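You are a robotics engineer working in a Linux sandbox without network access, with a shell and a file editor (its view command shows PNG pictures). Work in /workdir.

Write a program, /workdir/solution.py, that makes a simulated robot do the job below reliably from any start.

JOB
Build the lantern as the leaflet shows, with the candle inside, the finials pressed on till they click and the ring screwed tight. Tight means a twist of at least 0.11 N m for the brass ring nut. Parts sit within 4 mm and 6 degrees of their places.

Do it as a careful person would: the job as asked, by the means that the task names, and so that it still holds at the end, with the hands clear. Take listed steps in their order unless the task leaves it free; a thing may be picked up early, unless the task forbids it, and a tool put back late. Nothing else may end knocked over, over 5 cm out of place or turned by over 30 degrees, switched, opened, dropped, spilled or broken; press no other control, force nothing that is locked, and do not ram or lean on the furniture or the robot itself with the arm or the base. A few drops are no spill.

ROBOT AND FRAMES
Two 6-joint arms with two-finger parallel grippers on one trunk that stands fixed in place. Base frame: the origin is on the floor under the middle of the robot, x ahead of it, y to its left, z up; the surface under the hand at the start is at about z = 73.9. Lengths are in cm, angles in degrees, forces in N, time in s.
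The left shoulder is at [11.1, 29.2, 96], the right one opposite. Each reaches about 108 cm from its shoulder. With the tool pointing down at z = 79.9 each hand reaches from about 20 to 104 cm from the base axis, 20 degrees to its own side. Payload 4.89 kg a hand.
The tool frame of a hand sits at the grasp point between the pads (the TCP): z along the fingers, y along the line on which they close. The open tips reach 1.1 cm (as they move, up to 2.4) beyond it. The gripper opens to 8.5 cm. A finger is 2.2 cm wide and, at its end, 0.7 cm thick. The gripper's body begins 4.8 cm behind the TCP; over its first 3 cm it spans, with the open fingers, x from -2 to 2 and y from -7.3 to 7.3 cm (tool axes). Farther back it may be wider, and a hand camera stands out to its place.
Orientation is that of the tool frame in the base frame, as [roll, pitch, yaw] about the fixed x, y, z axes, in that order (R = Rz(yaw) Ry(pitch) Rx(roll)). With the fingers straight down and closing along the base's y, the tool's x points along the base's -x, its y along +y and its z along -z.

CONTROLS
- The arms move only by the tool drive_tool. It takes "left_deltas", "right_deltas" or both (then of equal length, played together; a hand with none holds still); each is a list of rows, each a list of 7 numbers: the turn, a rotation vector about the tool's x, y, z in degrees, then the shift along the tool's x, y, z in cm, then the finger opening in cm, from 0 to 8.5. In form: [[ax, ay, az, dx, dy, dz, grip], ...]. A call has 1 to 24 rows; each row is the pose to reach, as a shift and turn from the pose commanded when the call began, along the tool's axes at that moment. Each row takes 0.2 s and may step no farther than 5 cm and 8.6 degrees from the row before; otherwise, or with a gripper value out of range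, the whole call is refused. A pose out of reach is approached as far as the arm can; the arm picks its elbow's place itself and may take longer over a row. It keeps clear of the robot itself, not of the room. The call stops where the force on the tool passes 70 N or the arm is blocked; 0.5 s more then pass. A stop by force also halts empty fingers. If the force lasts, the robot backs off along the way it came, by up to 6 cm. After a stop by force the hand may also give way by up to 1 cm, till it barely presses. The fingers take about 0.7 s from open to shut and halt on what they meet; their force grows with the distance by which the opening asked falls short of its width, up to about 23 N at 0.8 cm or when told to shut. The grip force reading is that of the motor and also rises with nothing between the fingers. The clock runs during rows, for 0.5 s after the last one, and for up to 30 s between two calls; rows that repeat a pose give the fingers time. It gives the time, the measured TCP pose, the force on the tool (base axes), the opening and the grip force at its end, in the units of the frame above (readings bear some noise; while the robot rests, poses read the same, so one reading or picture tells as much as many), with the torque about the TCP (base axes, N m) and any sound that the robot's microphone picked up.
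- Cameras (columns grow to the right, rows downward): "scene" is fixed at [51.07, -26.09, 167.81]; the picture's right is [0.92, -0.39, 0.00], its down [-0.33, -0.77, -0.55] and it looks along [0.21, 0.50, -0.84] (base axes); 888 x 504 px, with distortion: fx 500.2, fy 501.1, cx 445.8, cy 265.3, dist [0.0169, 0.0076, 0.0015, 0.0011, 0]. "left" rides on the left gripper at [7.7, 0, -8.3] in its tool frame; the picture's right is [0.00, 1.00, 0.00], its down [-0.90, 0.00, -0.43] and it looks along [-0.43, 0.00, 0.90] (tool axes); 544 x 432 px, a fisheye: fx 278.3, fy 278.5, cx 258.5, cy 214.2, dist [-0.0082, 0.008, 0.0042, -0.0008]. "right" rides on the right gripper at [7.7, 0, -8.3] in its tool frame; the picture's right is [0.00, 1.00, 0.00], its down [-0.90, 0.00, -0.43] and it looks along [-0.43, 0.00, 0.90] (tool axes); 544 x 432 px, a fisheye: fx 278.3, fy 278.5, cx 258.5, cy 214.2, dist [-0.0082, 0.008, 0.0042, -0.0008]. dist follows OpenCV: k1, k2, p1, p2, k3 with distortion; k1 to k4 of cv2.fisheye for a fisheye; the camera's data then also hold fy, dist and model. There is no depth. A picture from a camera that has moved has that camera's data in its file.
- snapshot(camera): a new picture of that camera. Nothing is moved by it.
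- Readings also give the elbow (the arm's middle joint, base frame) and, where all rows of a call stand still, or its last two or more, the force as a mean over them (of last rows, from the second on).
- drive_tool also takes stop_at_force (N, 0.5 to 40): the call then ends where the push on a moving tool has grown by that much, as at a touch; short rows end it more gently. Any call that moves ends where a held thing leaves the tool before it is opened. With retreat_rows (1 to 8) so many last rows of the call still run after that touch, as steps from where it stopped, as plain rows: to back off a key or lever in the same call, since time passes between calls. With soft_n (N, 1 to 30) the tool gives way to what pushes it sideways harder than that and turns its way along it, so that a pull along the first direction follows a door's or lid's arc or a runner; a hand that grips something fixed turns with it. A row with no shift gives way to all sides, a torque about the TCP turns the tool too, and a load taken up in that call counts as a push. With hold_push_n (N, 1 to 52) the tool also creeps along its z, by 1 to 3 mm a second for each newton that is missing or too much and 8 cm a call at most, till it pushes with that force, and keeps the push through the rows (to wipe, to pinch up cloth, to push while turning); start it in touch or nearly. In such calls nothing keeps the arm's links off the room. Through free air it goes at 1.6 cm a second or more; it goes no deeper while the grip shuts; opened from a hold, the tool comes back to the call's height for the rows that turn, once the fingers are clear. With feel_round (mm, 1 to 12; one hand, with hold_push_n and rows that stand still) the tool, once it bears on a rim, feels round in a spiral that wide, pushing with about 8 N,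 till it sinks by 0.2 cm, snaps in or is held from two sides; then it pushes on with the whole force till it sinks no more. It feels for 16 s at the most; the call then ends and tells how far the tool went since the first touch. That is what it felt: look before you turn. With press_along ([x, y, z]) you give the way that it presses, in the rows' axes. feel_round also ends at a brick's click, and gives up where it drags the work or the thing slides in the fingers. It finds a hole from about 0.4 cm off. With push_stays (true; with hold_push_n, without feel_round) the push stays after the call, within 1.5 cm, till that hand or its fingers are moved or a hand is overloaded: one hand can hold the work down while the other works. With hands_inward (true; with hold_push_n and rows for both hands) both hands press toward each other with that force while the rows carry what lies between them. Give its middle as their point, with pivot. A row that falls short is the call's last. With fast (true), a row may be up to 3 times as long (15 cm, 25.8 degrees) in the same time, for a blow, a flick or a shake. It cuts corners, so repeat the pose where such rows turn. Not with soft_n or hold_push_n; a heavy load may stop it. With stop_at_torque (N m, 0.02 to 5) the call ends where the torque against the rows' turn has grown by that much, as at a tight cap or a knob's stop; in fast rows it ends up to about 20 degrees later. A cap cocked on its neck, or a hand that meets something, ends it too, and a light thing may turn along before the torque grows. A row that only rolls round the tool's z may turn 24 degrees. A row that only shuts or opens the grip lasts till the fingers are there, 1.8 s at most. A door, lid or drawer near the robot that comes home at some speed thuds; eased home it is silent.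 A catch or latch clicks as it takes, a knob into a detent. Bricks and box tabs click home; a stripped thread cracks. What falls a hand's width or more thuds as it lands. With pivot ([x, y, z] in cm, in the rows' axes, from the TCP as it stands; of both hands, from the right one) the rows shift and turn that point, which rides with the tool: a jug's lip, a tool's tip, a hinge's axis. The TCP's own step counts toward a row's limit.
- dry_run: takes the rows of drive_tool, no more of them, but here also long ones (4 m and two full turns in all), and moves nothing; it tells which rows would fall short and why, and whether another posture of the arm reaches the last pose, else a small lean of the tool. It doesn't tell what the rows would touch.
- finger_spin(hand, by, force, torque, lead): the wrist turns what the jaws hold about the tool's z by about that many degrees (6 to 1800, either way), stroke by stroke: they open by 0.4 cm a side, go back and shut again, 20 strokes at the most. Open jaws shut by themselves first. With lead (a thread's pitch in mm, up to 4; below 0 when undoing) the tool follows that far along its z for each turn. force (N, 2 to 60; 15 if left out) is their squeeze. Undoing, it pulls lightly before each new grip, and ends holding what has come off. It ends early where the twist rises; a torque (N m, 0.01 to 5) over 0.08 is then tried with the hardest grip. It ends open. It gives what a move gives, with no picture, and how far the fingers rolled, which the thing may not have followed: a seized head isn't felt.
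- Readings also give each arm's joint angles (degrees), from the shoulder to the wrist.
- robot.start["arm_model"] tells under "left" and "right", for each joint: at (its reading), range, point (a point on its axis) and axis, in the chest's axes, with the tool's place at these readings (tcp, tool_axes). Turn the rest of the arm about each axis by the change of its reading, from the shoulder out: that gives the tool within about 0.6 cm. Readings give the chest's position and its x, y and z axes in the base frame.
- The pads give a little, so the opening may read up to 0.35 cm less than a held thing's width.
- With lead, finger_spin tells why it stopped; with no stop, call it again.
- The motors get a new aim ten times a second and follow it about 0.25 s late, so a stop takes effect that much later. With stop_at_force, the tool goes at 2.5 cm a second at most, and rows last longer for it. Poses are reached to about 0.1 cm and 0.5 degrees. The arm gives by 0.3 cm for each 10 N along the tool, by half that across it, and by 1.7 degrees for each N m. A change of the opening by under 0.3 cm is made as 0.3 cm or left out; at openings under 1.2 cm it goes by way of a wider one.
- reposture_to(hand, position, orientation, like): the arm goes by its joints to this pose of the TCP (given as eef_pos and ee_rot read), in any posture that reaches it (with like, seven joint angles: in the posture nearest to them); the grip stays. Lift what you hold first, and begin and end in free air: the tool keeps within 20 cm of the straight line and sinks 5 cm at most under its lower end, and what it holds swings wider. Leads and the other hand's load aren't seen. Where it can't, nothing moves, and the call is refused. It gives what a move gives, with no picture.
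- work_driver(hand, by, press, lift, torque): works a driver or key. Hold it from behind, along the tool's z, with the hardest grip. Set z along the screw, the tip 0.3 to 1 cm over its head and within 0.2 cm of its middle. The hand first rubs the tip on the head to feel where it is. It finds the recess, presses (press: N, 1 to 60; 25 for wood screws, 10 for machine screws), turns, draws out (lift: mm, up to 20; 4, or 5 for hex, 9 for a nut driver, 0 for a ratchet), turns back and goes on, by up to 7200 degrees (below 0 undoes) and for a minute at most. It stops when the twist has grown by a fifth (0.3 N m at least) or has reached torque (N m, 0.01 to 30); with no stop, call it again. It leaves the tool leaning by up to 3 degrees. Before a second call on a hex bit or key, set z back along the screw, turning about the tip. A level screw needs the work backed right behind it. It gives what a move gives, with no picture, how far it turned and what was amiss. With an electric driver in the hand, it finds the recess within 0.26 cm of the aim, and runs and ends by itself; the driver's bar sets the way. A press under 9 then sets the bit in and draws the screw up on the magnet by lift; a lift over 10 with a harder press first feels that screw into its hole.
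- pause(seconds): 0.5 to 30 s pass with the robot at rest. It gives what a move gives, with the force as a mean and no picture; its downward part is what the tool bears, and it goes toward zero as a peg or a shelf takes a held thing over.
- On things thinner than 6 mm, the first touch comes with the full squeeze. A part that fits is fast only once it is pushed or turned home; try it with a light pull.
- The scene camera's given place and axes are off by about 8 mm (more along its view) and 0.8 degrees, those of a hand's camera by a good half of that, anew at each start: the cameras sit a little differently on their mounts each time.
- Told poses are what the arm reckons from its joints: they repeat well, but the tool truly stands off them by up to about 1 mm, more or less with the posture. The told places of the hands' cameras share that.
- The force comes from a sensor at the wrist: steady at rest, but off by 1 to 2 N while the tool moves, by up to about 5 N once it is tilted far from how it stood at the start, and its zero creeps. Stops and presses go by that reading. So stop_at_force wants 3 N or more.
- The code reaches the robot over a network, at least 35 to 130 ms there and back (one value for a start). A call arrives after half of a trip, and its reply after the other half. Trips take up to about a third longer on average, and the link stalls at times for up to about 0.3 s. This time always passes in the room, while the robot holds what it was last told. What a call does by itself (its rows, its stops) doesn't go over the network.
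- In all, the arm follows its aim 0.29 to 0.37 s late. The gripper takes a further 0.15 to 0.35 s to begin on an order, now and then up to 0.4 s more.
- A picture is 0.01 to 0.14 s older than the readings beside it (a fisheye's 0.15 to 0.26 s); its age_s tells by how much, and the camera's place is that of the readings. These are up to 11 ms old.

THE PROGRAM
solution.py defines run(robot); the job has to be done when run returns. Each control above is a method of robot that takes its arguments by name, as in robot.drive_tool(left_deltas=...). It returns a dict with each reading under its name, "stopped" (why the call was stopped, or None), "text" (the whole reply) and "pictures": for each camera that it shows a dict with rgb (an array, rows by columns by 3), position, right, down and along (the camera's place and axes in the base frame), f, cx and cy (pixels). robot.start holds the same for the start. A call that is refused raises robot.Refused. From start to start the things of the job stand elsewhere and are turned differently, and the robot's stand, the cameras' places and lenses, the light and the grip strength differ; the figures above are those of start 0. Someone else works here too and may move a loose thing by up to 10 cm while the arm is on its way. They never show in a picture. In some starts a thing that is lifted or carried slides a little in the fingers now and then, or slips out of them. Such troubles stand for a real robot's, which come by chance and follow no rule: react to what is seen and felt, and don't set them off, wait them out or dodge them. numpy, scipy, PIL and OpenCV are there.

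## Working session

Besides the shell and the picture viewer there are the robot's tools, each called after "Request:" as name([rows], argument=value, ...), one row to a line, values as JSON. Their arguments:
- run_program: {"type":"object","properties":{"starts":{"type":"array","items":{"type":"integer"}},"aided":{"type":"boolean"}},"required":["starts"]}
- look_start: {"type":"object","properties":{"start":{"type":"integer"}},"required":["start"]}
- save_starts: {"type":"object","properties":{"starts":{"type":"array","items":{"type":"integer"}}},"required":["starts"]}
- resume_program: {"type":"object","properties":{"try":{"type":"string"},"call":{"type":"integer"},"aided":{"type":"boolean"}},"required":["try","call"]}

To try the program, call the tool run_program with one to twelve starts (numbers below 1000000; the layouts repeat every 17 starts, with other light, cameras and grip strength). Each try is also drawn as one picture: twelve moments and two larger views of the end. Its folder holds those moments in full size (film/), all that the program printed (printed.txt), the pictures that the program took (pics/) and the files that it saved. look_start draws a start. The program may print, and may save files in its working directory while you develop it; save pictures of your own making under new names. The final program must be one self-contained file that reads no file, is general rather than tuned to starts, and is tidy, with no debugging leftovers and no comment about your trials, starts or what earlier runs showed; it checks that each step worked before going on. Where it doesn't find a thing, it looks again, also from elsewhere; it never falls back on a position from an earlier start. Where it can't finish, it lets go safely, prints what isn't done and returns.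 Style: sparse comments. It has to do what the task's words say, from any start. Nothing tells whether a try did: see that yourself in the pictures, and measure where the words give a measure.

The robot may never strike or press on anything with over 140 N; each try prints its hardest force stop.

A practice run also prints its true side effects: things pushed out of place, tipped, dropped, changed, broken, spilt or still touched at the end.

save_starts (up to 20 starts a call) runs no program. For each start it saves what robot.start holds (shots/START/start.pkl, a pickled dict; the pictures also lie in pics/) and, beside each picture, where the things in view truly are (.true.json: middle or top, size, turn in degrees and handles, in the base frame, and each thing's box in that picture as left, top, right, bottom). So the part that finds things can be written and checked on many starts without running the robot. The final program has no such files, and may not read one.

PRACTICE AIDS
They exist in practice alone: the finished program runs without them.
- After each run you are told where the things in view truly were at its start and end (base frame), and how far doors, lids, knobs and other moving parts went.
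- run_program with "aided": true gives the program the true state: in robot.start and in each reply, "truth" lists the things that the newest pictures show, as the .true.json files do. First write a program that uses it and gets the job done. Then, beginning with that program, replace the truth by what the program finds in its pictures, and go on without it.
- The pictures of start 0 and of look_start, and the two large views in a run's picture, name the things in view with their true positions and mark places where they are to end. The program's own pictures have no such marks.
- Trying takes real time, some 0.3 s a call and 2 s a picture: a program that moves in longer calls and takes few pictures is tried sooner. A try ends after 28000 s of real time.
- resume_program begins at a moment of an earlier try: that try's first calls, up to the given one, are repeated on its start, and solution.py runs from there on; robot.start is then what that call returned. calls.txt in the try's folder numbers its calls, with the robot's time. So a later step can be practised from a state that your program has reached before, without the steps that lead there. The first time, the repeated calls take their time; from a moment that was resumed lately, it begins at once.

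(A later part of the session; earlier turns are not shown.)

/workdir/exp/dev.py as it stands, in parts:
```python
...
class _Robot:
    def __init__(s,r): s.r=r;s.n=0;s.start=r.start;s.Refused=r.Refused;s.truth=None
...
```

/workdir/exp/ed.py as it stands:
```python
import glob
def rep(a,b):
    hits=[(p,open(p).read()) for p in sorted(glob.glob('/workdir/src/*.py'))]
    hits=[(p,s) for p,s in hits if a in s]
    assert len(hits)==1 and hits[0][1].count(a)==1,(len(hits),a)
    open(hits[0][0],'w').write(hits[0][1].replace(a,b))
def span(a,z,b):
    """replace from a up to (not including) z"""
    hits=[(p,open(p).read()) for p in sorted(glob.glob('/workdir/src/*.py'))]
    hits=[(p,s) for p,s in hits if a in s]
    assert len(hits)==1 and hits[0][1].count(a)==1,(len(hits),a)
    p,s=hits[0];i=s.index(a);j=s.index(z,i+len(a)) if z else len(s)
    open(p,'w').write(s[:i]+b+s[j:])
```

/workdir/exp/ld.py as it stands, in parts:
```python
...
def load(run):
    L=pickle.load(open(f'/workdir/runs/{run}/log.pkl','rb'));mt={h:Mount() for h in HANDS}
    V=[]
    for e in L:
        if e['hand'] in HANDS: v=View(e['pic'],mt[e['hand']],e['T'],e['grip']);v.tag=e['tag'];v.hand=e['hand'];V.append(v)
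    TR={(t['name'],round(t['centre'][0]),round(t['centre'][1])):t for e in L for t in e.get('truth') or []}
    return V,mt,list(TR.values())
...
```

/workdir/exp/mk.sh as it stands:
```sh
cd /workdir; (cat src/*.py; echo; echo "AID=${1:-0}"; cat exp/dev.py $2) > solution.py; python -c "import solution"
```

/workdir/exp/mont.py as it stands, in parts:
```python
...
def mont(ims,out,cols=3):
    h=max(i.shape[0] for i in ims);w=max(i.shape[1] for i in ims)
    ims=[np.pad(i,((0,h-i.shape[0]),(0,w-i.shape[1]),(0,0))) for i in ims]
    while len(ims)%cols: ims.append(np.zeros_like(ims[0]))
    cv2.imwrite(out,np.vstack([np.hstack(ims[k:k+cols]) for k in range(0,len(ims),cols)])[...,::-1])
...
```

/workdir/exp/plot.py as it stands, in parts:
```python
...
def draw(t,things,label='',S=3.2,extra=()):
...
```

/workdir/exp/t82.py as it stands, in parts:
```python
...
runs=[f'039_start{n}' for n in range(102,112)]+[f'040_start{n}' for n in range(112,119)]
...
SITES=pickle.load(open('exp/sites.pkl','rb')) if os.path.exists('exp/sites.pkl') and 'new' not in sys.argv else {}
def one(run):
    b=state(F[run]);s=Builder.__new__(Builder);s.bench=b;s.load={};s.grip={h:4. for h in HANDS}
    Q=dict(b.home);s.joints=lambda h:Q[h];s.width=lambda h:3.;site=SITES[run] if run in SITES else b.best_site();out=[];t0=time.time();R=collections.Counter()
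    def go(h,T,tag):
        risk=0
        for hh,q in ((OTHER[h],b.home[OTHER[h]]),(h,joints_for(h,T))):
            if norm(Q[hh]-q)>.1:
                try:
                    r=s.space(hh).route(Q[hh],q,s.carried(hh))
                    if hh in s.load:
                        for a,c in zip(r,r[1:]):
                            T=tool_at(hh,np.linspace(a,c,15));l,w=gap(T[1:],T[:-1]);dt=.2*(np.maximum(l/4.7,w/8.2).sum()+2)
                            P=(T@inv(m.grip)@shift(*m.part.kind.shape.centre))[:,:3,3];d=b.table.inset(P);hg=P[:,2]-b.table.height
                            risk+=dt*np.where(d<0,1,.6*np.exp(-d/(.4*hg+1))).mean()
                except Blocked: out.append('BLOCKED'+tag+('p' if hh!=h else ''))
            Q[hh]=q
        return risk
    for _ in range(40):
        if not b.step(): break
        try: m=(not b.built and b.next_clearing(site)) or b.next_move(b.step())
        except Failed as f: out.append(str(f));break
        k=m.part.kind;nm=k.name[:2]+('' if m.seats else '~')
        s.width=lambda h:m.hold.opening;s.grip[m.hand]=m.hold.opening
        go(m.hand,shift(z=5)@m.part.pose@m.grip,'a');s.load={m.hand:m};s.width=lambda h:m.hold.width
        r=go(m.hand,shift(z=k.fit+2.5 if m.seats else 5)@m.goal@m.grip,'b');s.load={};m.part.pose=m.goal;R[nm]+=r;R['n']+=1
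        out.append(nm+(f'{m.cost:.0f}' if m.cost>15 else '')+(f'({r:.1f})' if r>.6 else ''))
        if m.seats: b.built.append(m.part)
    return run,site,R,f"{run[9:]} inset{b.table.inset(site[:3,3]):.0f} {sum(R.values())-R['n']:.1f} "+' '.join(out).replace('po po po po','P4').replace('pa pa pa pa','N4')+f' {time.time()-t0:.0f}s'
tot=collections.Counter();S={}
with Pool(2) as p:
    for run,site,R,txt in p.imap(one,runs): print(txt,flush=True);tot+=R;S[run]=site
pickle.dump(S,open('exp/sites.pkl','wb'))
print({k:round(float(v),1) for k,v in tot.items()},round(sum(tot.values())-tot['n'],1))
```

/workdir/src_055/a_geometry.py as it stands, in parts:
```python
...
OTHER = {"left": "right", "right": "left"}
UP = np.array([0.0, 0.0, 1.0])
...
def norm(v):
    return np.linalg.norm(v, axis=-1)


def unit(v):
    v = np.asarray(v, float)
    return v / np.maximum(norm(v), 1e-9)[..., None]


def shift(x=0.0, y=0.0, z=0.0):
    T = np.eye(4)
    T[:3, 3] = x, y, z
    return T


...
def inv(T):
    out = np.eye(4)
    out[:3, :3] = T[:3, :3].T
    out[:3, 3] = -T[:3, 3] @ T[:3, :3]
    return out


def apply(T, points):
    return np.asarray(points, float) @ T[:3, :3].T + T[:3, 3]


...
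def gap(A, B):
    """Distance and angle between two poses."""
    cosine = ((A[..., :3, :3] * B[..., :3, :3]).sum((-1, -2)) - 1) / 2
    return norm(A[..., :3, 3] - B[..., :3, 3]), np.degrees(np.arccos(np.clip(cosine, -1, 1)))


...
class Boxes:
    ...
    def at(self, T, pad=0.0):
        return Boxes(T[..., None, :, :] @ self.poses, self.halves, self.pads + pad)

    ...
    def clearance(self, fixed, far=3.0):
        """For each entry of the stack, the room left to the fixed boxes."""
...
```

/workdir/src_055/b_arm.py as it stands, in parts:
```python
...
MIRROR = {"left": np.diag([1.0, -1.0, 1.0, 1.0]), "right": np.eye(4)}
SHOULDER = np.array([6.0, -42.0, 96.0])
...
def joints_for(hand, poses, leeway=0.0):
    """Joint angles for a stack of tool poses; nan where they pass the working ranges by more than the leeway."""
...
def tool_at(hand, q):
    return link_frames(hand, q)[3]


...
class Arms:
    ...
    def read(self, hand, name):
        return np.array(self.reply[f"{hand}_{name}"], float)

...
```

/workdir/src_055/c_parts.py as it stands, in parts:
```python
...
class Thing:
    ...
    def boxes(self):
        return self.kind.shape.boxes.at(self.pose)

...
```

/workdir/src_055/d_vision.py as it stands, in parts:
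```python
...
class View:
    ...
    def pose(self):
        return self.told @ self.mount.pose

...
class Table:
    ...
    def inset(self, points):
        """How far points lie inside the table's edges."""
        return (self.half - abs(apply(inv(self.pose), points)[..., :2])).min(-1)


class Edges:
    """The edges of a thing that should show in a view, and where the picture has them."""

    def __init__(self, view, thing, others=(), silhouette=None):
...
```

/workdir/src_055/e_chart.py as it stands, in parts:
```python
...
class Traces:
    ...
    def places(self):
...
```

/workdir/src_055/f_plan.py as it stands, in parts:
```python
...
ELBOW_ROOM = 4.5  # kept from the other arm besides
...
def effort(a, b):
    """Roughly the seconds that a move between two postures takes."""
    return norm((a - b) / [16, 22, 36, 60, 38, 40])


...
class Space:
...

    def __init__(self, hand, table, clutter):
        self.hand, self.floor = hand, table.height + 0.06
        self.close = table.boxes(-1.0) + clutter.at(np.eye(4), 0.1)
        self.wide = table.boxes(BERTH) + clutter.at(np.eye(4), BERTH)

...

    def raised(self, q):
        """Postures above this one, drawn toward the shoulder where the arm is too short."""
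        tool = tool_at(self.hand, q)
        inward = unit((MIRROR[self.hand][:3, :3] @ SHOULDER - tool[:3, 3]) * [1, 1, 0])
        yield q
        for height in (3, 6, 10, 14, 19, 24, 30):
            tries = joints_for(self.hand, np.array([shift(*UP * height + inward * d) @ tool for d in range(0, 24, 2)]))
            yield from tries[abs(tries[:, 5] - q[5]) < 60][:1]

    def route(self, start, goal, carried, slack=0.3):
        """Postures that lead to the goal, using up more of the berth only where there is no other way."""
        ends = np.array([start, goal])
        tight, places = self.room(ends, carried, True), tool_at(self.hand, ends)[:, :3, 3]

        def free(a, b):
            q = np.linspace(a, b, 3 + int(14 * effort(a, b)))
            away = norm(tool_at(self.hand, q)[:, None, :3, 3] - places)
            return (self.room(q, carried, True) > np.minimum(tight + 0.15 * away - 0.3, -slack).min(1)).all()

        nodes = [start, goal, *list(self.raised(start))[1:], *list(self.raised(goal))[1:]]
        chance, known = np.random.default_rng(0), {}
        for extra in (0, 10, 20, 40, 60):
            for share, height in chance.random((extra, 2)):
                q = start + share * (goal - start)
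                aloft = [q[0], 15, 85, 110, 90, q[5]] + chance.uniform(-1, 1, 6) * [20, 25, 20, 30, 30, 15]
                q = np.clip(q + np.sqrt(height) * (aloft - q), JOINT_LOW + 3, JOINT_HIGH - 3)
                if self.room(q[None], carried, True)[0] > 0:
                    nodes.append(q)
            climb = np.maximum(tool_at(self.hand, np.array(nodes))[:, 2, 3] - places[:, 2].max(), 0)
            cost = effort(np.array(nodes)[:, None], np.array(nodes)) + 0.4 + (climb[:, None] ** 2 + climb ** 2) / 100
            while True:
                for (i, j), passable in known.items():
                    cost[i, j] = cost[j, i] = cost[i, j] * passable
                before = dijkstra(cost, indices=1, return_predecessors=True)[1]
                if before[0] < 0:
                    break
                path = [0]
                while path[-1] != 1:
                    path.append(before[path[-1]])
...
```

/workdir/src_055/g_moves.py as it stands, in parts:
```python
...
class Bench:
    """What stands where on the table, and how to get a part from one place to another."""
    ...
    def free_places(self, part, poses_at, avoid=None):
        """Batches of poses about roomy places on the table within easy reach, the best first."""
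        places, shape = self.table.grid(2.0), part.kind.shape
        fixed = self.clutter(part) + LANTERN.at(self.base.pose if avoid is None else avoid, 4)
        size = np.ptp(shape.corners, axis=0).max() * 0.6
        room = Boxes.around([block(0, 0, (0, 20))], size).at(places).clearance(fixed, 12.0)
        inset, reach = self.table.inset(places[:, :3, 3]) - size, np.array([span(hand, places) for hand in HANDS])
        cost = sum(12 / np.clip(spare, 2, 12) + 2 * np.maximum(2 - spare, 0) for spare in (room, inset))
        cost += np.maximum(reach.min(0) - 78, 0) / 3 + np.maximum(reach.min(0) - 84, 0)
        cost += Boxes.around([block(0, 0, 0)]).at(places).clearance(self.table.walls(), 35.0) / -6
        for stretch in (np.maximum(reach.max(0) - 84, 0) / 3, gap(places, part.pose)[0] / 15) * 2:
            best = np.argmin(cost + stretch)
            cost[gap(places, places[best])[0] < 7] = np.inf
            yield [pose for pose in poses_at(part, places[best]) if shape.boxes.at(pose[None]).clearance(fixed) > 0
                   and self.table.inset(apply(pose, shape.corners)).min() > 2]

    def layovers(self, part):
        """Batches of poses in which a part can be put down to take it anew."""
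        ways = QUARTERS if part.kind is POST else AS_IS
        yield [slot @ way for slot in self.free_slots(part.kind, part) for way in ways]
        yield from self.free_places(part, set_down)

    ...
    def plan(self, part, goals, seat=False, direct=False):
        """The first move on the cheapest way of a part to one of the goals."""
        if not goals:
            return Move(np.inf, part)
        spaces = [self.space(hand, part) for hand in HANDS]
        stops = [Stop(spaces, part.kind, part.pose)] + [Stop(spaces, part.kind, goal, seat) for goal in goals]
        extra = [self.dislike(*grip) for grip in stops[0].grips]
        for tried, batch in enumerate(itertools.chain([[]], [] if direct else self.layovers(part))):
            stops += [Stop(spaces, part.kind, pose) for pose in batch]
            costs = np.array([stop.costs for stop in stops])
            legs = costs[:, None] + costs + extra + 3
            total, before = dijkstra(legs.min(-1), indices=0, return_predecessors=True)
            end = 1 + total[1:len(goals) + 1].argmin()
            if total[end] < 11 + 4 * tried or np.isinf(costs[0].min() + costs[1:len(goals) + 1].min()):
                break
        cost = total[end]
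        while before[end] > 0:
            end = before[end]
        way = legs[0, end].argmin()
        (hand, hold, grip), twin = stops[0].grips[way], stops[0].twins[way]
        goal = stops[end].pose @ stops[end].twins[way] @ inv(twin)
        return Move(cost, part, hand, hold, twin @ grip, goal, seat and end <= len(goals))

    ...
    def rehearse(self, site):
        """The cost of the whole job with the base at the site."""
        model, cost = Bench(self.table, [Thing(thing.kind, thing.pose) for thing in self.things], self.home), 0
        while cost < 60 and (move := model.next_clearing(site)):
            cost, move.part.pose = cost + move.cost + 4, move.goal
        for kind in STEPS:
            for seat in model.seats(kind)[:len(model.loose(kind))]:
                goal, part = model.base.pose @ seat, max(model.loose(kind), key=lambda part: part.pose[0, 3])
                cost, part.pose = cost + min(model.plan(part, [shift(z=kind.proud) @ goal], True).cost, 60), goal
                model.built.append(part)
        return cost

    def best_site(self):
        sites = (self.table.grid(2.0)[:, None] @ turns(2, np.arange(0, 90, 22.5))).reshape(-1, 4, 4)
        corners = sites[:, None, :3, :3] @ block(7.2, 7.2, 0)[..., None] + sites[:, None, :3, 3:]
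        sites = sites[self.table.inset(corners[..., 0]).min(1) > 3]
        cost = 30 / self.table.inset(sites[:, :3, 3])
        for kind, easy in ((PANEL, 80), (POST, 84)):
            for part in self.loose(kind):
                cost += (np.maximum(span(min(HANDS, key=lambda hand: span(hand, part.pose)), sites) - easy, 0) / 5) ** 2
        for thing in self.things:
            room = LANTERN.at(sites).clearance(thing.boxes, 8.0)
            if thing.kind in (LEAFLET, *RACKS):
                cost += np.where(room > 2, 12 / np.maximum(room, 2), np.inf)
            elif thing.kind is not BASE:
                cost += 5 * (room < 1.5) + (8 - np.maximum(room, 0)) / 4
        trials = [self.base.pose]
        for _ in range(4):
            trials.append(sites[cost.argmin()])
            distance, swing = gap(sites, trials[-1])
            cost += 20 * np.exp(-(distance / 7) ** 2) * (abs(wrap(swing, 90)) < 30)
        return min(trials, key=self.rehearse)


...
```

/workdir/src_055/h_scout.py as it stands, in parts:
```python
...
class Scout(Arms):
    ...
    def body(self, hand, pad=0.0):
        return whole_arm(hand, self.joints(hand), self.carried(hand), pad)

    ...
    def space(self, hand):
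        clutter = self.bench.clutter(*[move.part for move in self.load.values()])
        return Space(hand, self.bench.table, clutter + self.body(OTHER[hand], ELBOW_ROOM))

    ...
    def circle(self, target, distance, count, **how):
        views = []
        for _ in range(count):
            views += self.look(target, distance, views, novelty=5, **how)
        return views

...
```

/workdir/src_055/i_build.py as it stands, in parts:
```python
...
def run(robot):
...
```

```bash
cd /workdir && python - <<'E'
s=open('exp/t82.py').read()
s=s.replace("                            risk+=dt*","                            PATH.append(P);risk+=dt*")
s=s.replace("def one(run):\n","def one(run):\n    PATH=[]\n")
s=s.replace("    return run,site,R,","""    im=draw(b.table,b.things,run[9:],S=3.2)
    for P in PATH:
        for p in P: cv2.circle(im,(int((90-p[1])*3.2),int((135-p[0])*3.2)),1,(int(np.clip((p[2]-b.table.height)*9,0,255)),int(np.clip(200-(p[2]-b.table.height)*9,0,255)),0),-1)
    pickle.dump(im[40:300,20:500],open(f'/tmp/path{run[9:]}.pkl','wb'))
    return run,site,R,""")
s=s.replace("pickle.dump(S,open('exp/sites.pkl','wb'))","pickle.dump({**SITES,**S},open('exp/sites.pkl','wb'));mont([pickle.load(open(f'/tmp/path{r[9:]}.pkl','rb')) for r in runs[:9]],'v/a.png',3)")
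s=s.replace("tot=collections.Counter();S={}","tot=collections.Counter();S={}\nif 'few' in sys.argv: runs=[r for r in runs if int(r[9:]) in(103,105,106,109,110,117)]")
open('exp/t82.py','w').write(s)
E
time python exp/t82.py few | tail -1
```

```text
{'ba~': 0.8, 'n': 124.0, 'ca': 1.9, 'po': 10.9, 'pa': 6.5, 'to': 3.0, 'fi': 18.0, 'fi~': 3.4, 'ro': 2.9, 'ri~': 5.4, 'ri': 2.4, 'to~': 0.4} 55.4
real	0m59.141s
user	1m40.887s
sys	0m12.441s
```

View /workdir/v/a.png

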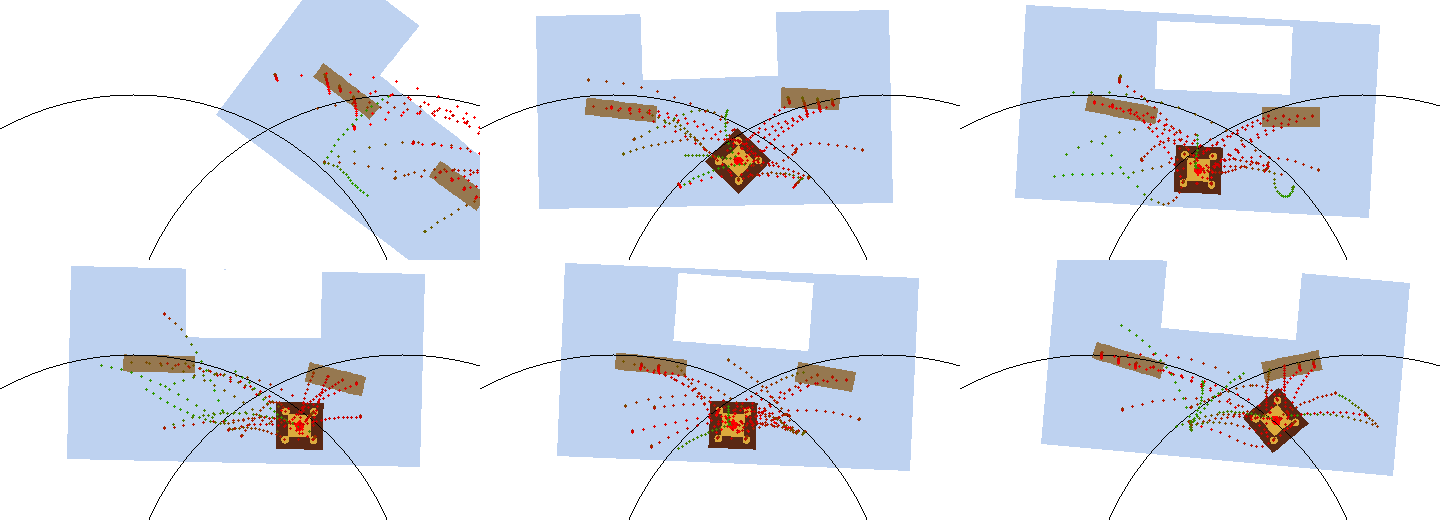

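```bash
cd /workdir && python - <<'E'
exec(open('/workdir/exp/ed.py').read())
rep('''    def __init__(self, hand, table, clutter):
        self.hand, self.floor = hand, table.height + 0.06
''','''    def __init__(self, hand, table, clutter, loaded=False):
        self.hand, self.table, self.floor, self.loaded = hand, table, table.height + 0.06, loaded
''')
span('''    def raised(self, q):''','''    def route(''','''    def raised(self, q):
        """Postures above this one, with a load also farther in over the table, drawn back where the arm is too short."""
        tools = [tool_at(self.hand, q)]
        if self.loaded and (room := 18 - self.table.inset(tools[0][:3, 3])) > 3:
            tools.append(shift(*room * self.table.pose[:3, 0]) @ tools[0])
        for tool, height in itertools.product(tools, (3, 6, 10, 14, 19, 24, 30)):
            back = unit((MIRROR[self.hand][:3, :3] @ SHOULDER - tool[:3, 3]) * [1, 1, 0])
            tries = joints_for(self.hand, np.array([shift(*UP * height + back * d) @ tool for d in range(0, 24, 2)]))
            yield from tries[abs(tries[:, 5] - q[5]) < 60][:1]

    def tolls(self, nodes):
        """Costs of the moves between postures, greater for climbing and where a load would fall off the table."""
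        climb = tool_at(self.hand, nodes)[:, 2, 3]
        climb = np.maximum(climb - climb[:2].max(), 0) ** 2 / 100
        cost = effort(nodes[:, None], nodes) + 0.4
        if self.loaded:
            passed = tool_at(self.hand, np.linspace(nodes[:, None], nodes, 7)[1::2])
            cost *= 1 + 20 * self.table.hazard(passed[..., :3, 3]).mean(0)
        return cost + climb[:, None] + climb

''')
rep('''[start, goal, *list(self.raised(start))[1:], *list(self.raised(goal))[1:]]''','''[start, goal, *self.raised(start), *self.raised(goal)]''')
span('''            climb = np.maximum(tool_at(self.hand, np.array(nodes))''','''            while True:''','''            cost = self.tolls(np.array(nodes))
''')
rep('''        return (self.half - abs(apply(inv(self.pose), points)[..., :2])).min(-1)
''','''        return (self.half - abs(apply(inv(self.pose), points)[..., :2])).min(-1)

    def hazard(self, points):
        """Roughly how likely a thing that falls from these points is to end on the floor."""
        return np.exp(-np.maximum(self.inset(points), 0) / (0.4 * abs(points[..., 2] - self.height) + 1))
''')
rep('''clutter + self.body(OTHER[hand], ELBOW_ROOM))''','''clutter + self.body(OTHER[hand], ELBOW_ROOM), hand in self.load)''')
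span('''        for stretch in (np.maximum(reach.max(0) - 84''','''    def layovers(''','''        cost += 10 * self.table.hazard(places[:, :3, 3] + 10 * UP)
        for _ in range(2):
            poses = []
            for stretch in np.maximum(reach.max(0) - 84, 0) / 3, gap(places, part.pose)[0] / 15:
                best = np.argmin(cost + stretch)
                cost[gap(places, places[best])[0] < 7] = np.inf
                poses += poses_at(part, places[best])
            yield [pose for pose in poses if shape.boxes.at(pose[None]).clearance(fixed) > 0
                   and self.table.inset(apply(pose, shape.corners)).min() > 2]

''')
rep('''            total, before = dijkstra(legs.min(-1), indices=0''','''            poses = np.array([stop.pose for stop in stops])
            total, before = dijkstra(legs.min(-1) + gap(poses[:, None], poses)[0] / 25, indices=0''')
rep('''            poses = np.array([stop.pose for stop in stops])
            total, before = dijkstra(legs.min(-1) + gap(poses[:, None], poses)[0] / 25, indices=0''','''            places = np.array([stop.pose[:2, 3] for stop in stops])
            detours = (norm(places[:, None] - places) + norm(places - places[1]) - norm(places - places[1])[:, None]) / 20
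            total, before = dijkstra(legs.min(-1) + detours, indices=0''')
E
grep -n "raised(" src/*.py exp/dev.py; python exp/lint.py; time python exp/t82.py few
```

```text
src/f_plan.py:64:    def raised(self, q):
src/f_plan.py:94:        nodes = [start, goal, *self.raised(start), *self.raised(goal)]
2207 lines; 2 over 120; max 122
103 inset16 9.4 ba~ ca(1.3) po po(0.9) po(0.7) po(0.9) N4 to fi fi(1.2) fi fi~17 fi ro(0.8) ri~ ri 14s
105 inset14 4.3 ri~ ba~ ca P4 N4 to(0.7) fi fi fi fi~ fi ro ri~ ri 18s
106 inset12 5.8 ba~ ca P4 N4 to(0.6) fi fi fi(0.9) fi~ fi ro ri~27 ri~ ri 19s
109 inset12 4.4 to~ ba~ ca P4 N4 to fi fi fi~20 fi fi~ fi ro ri~ ri 25s
110 inset12 5.9 ba~ ca P4 N4 to fi~ fi fi~ fi fi~ fi fi~15 fi ro ri~(0.6) ri 35s
117 inset14 5.3 to~ ba~ ca P4 N4 to fi fi fi~ fi(1.1) fi~ fi ro ri~ ri~ ri 24s
{'ba~': 0.8, 'n': 124.0, 'ca': 1.7, 'po': 9.3, 'pa': 5.5, 'to': 2.4, 'fi': 10.3, 'fi~': 0.2, 'ro': 2.1, 'ri~': 1.0, 'ri': 1.7, 'to~': 0.2} 35.1
real	1m9.760s
user	2m1.102s
sys	0m14.224s
```

```bash
cd /workdir && python - <<'E'
exec(open('/workdir/exp/ed.py').read())
rep('''"""Postures above this one, with a load also farther in over the table, drawn back where the arm is too short."""''','''"""Postures above this one, with a load also farther in over the table; drawn back where out of reach."""''')
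span('''            detours = (norm''','''            total, before''','''            left = norm(places - places[1])
            detours = (norm(places[:, None] - places) + left - left[:, None]) / 20
''')
rep('''        cost = 30 / self.table.inset(sites[:, :3, 3])
''','''        cost = 20 * self.table.hazard(sites[:, :3, 3] + 20 * UP)
''')
rep('''        model, cost = Bench(self.table, [Thing(thing.kind, thing.pose) for thing in self.things], self.home), 0
''','''        model = Bench(self.table, [Thing(thing.kind, thing.pose) for thing in self.things], self.home)
        cost = 40 * self.table.hazard(site[:3, 3] + 20 * UP)
''')
rep('''while cost < 60 and (move := model''','''while cost < 70 and (move := model''')
E
python exp/lint.py; timeout 570 python exp/t82.py new > /tmp/o82.txt; cat /tmp/o82.txt
```

```text
2209 lines; 0 over 120; max 120
102 inset14 4.8 to~ ba~ ca P4 N4 to fi fi fi fi~ fi ro ri~15 ri~ ri 17s
103 inset18 6.9 ba~ ca(1.1) po(0.7) po po(0.7) po N4 to fi(0.7) fi fi fi~17 fi ro(0.7) ri~ ri 14s
104 inset23 3.6 ca P4 N4 to fi(0.6) fi~ fi fi~ fi fi~18 fi ro ri~ ri 25s
105 inset16 3.9 ri~ ba~ ca P4 N4 to fi fi fi fi~ fi ro ri~ ri 18s
106 inset14 5.7 ba~ ca P4 N4 to fi fi fi(0.9) fi~ fi ro ri~27 ri~ ri 20s
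107 inset14 4.6 to~ ca~ ba~ ca P4 N4 to fi fi fi fi~ fi ro(0.7) ri~ ri 16s
108 inset14 4.1 to~ fi~ ba~ ca P4 N4 to fi fi fi fi~15 fi ro ri~ ri 20s
109 inset18 3.5 fi~ ba~ ca P4 N4 to fi fi fi~20 fi fi~ fi ro ri~ ri~ ri 29s
110 inset14 4.7 ba~ ca P4 N4 to fi~ fi fi~ fi fi~ fi fi~ fi ro ri~ ri 33s
111 inset18 3.4 to~ ba~ ca P4 N4 to fi fi fi fi ro ri~ ri(0.7) 12s
112 inset14 5.2 to~ ba~ ca P4 N4 to fi fi(1.8) fi fi~ fi ro ri~ ri 19s
113 inset12 4.4 to~ ba~ ca P4 N4 to fi fi fi fi~18 fi ro ri~ ri~ ri 17s
114 inset12 4.9 to~ ba~ ca P4 N4 to fi fi fi fi~ fi ro ri~ ri 17s
115 inset27 2.3 ca P4 N4 to fi fi~ fi fi~ fi fi~ fi ro ri~ ri 20s
116 inset12 3.5 to~ ba~ ca P4 N4 to fi fi fi~ fi fi~ fi ro ri~ ri 23s
```

```bash
cd /workdir && pkill -f t82.py; sh exp/mk.sh 0 && cp -r src src_056
```

```text
(no output)
```

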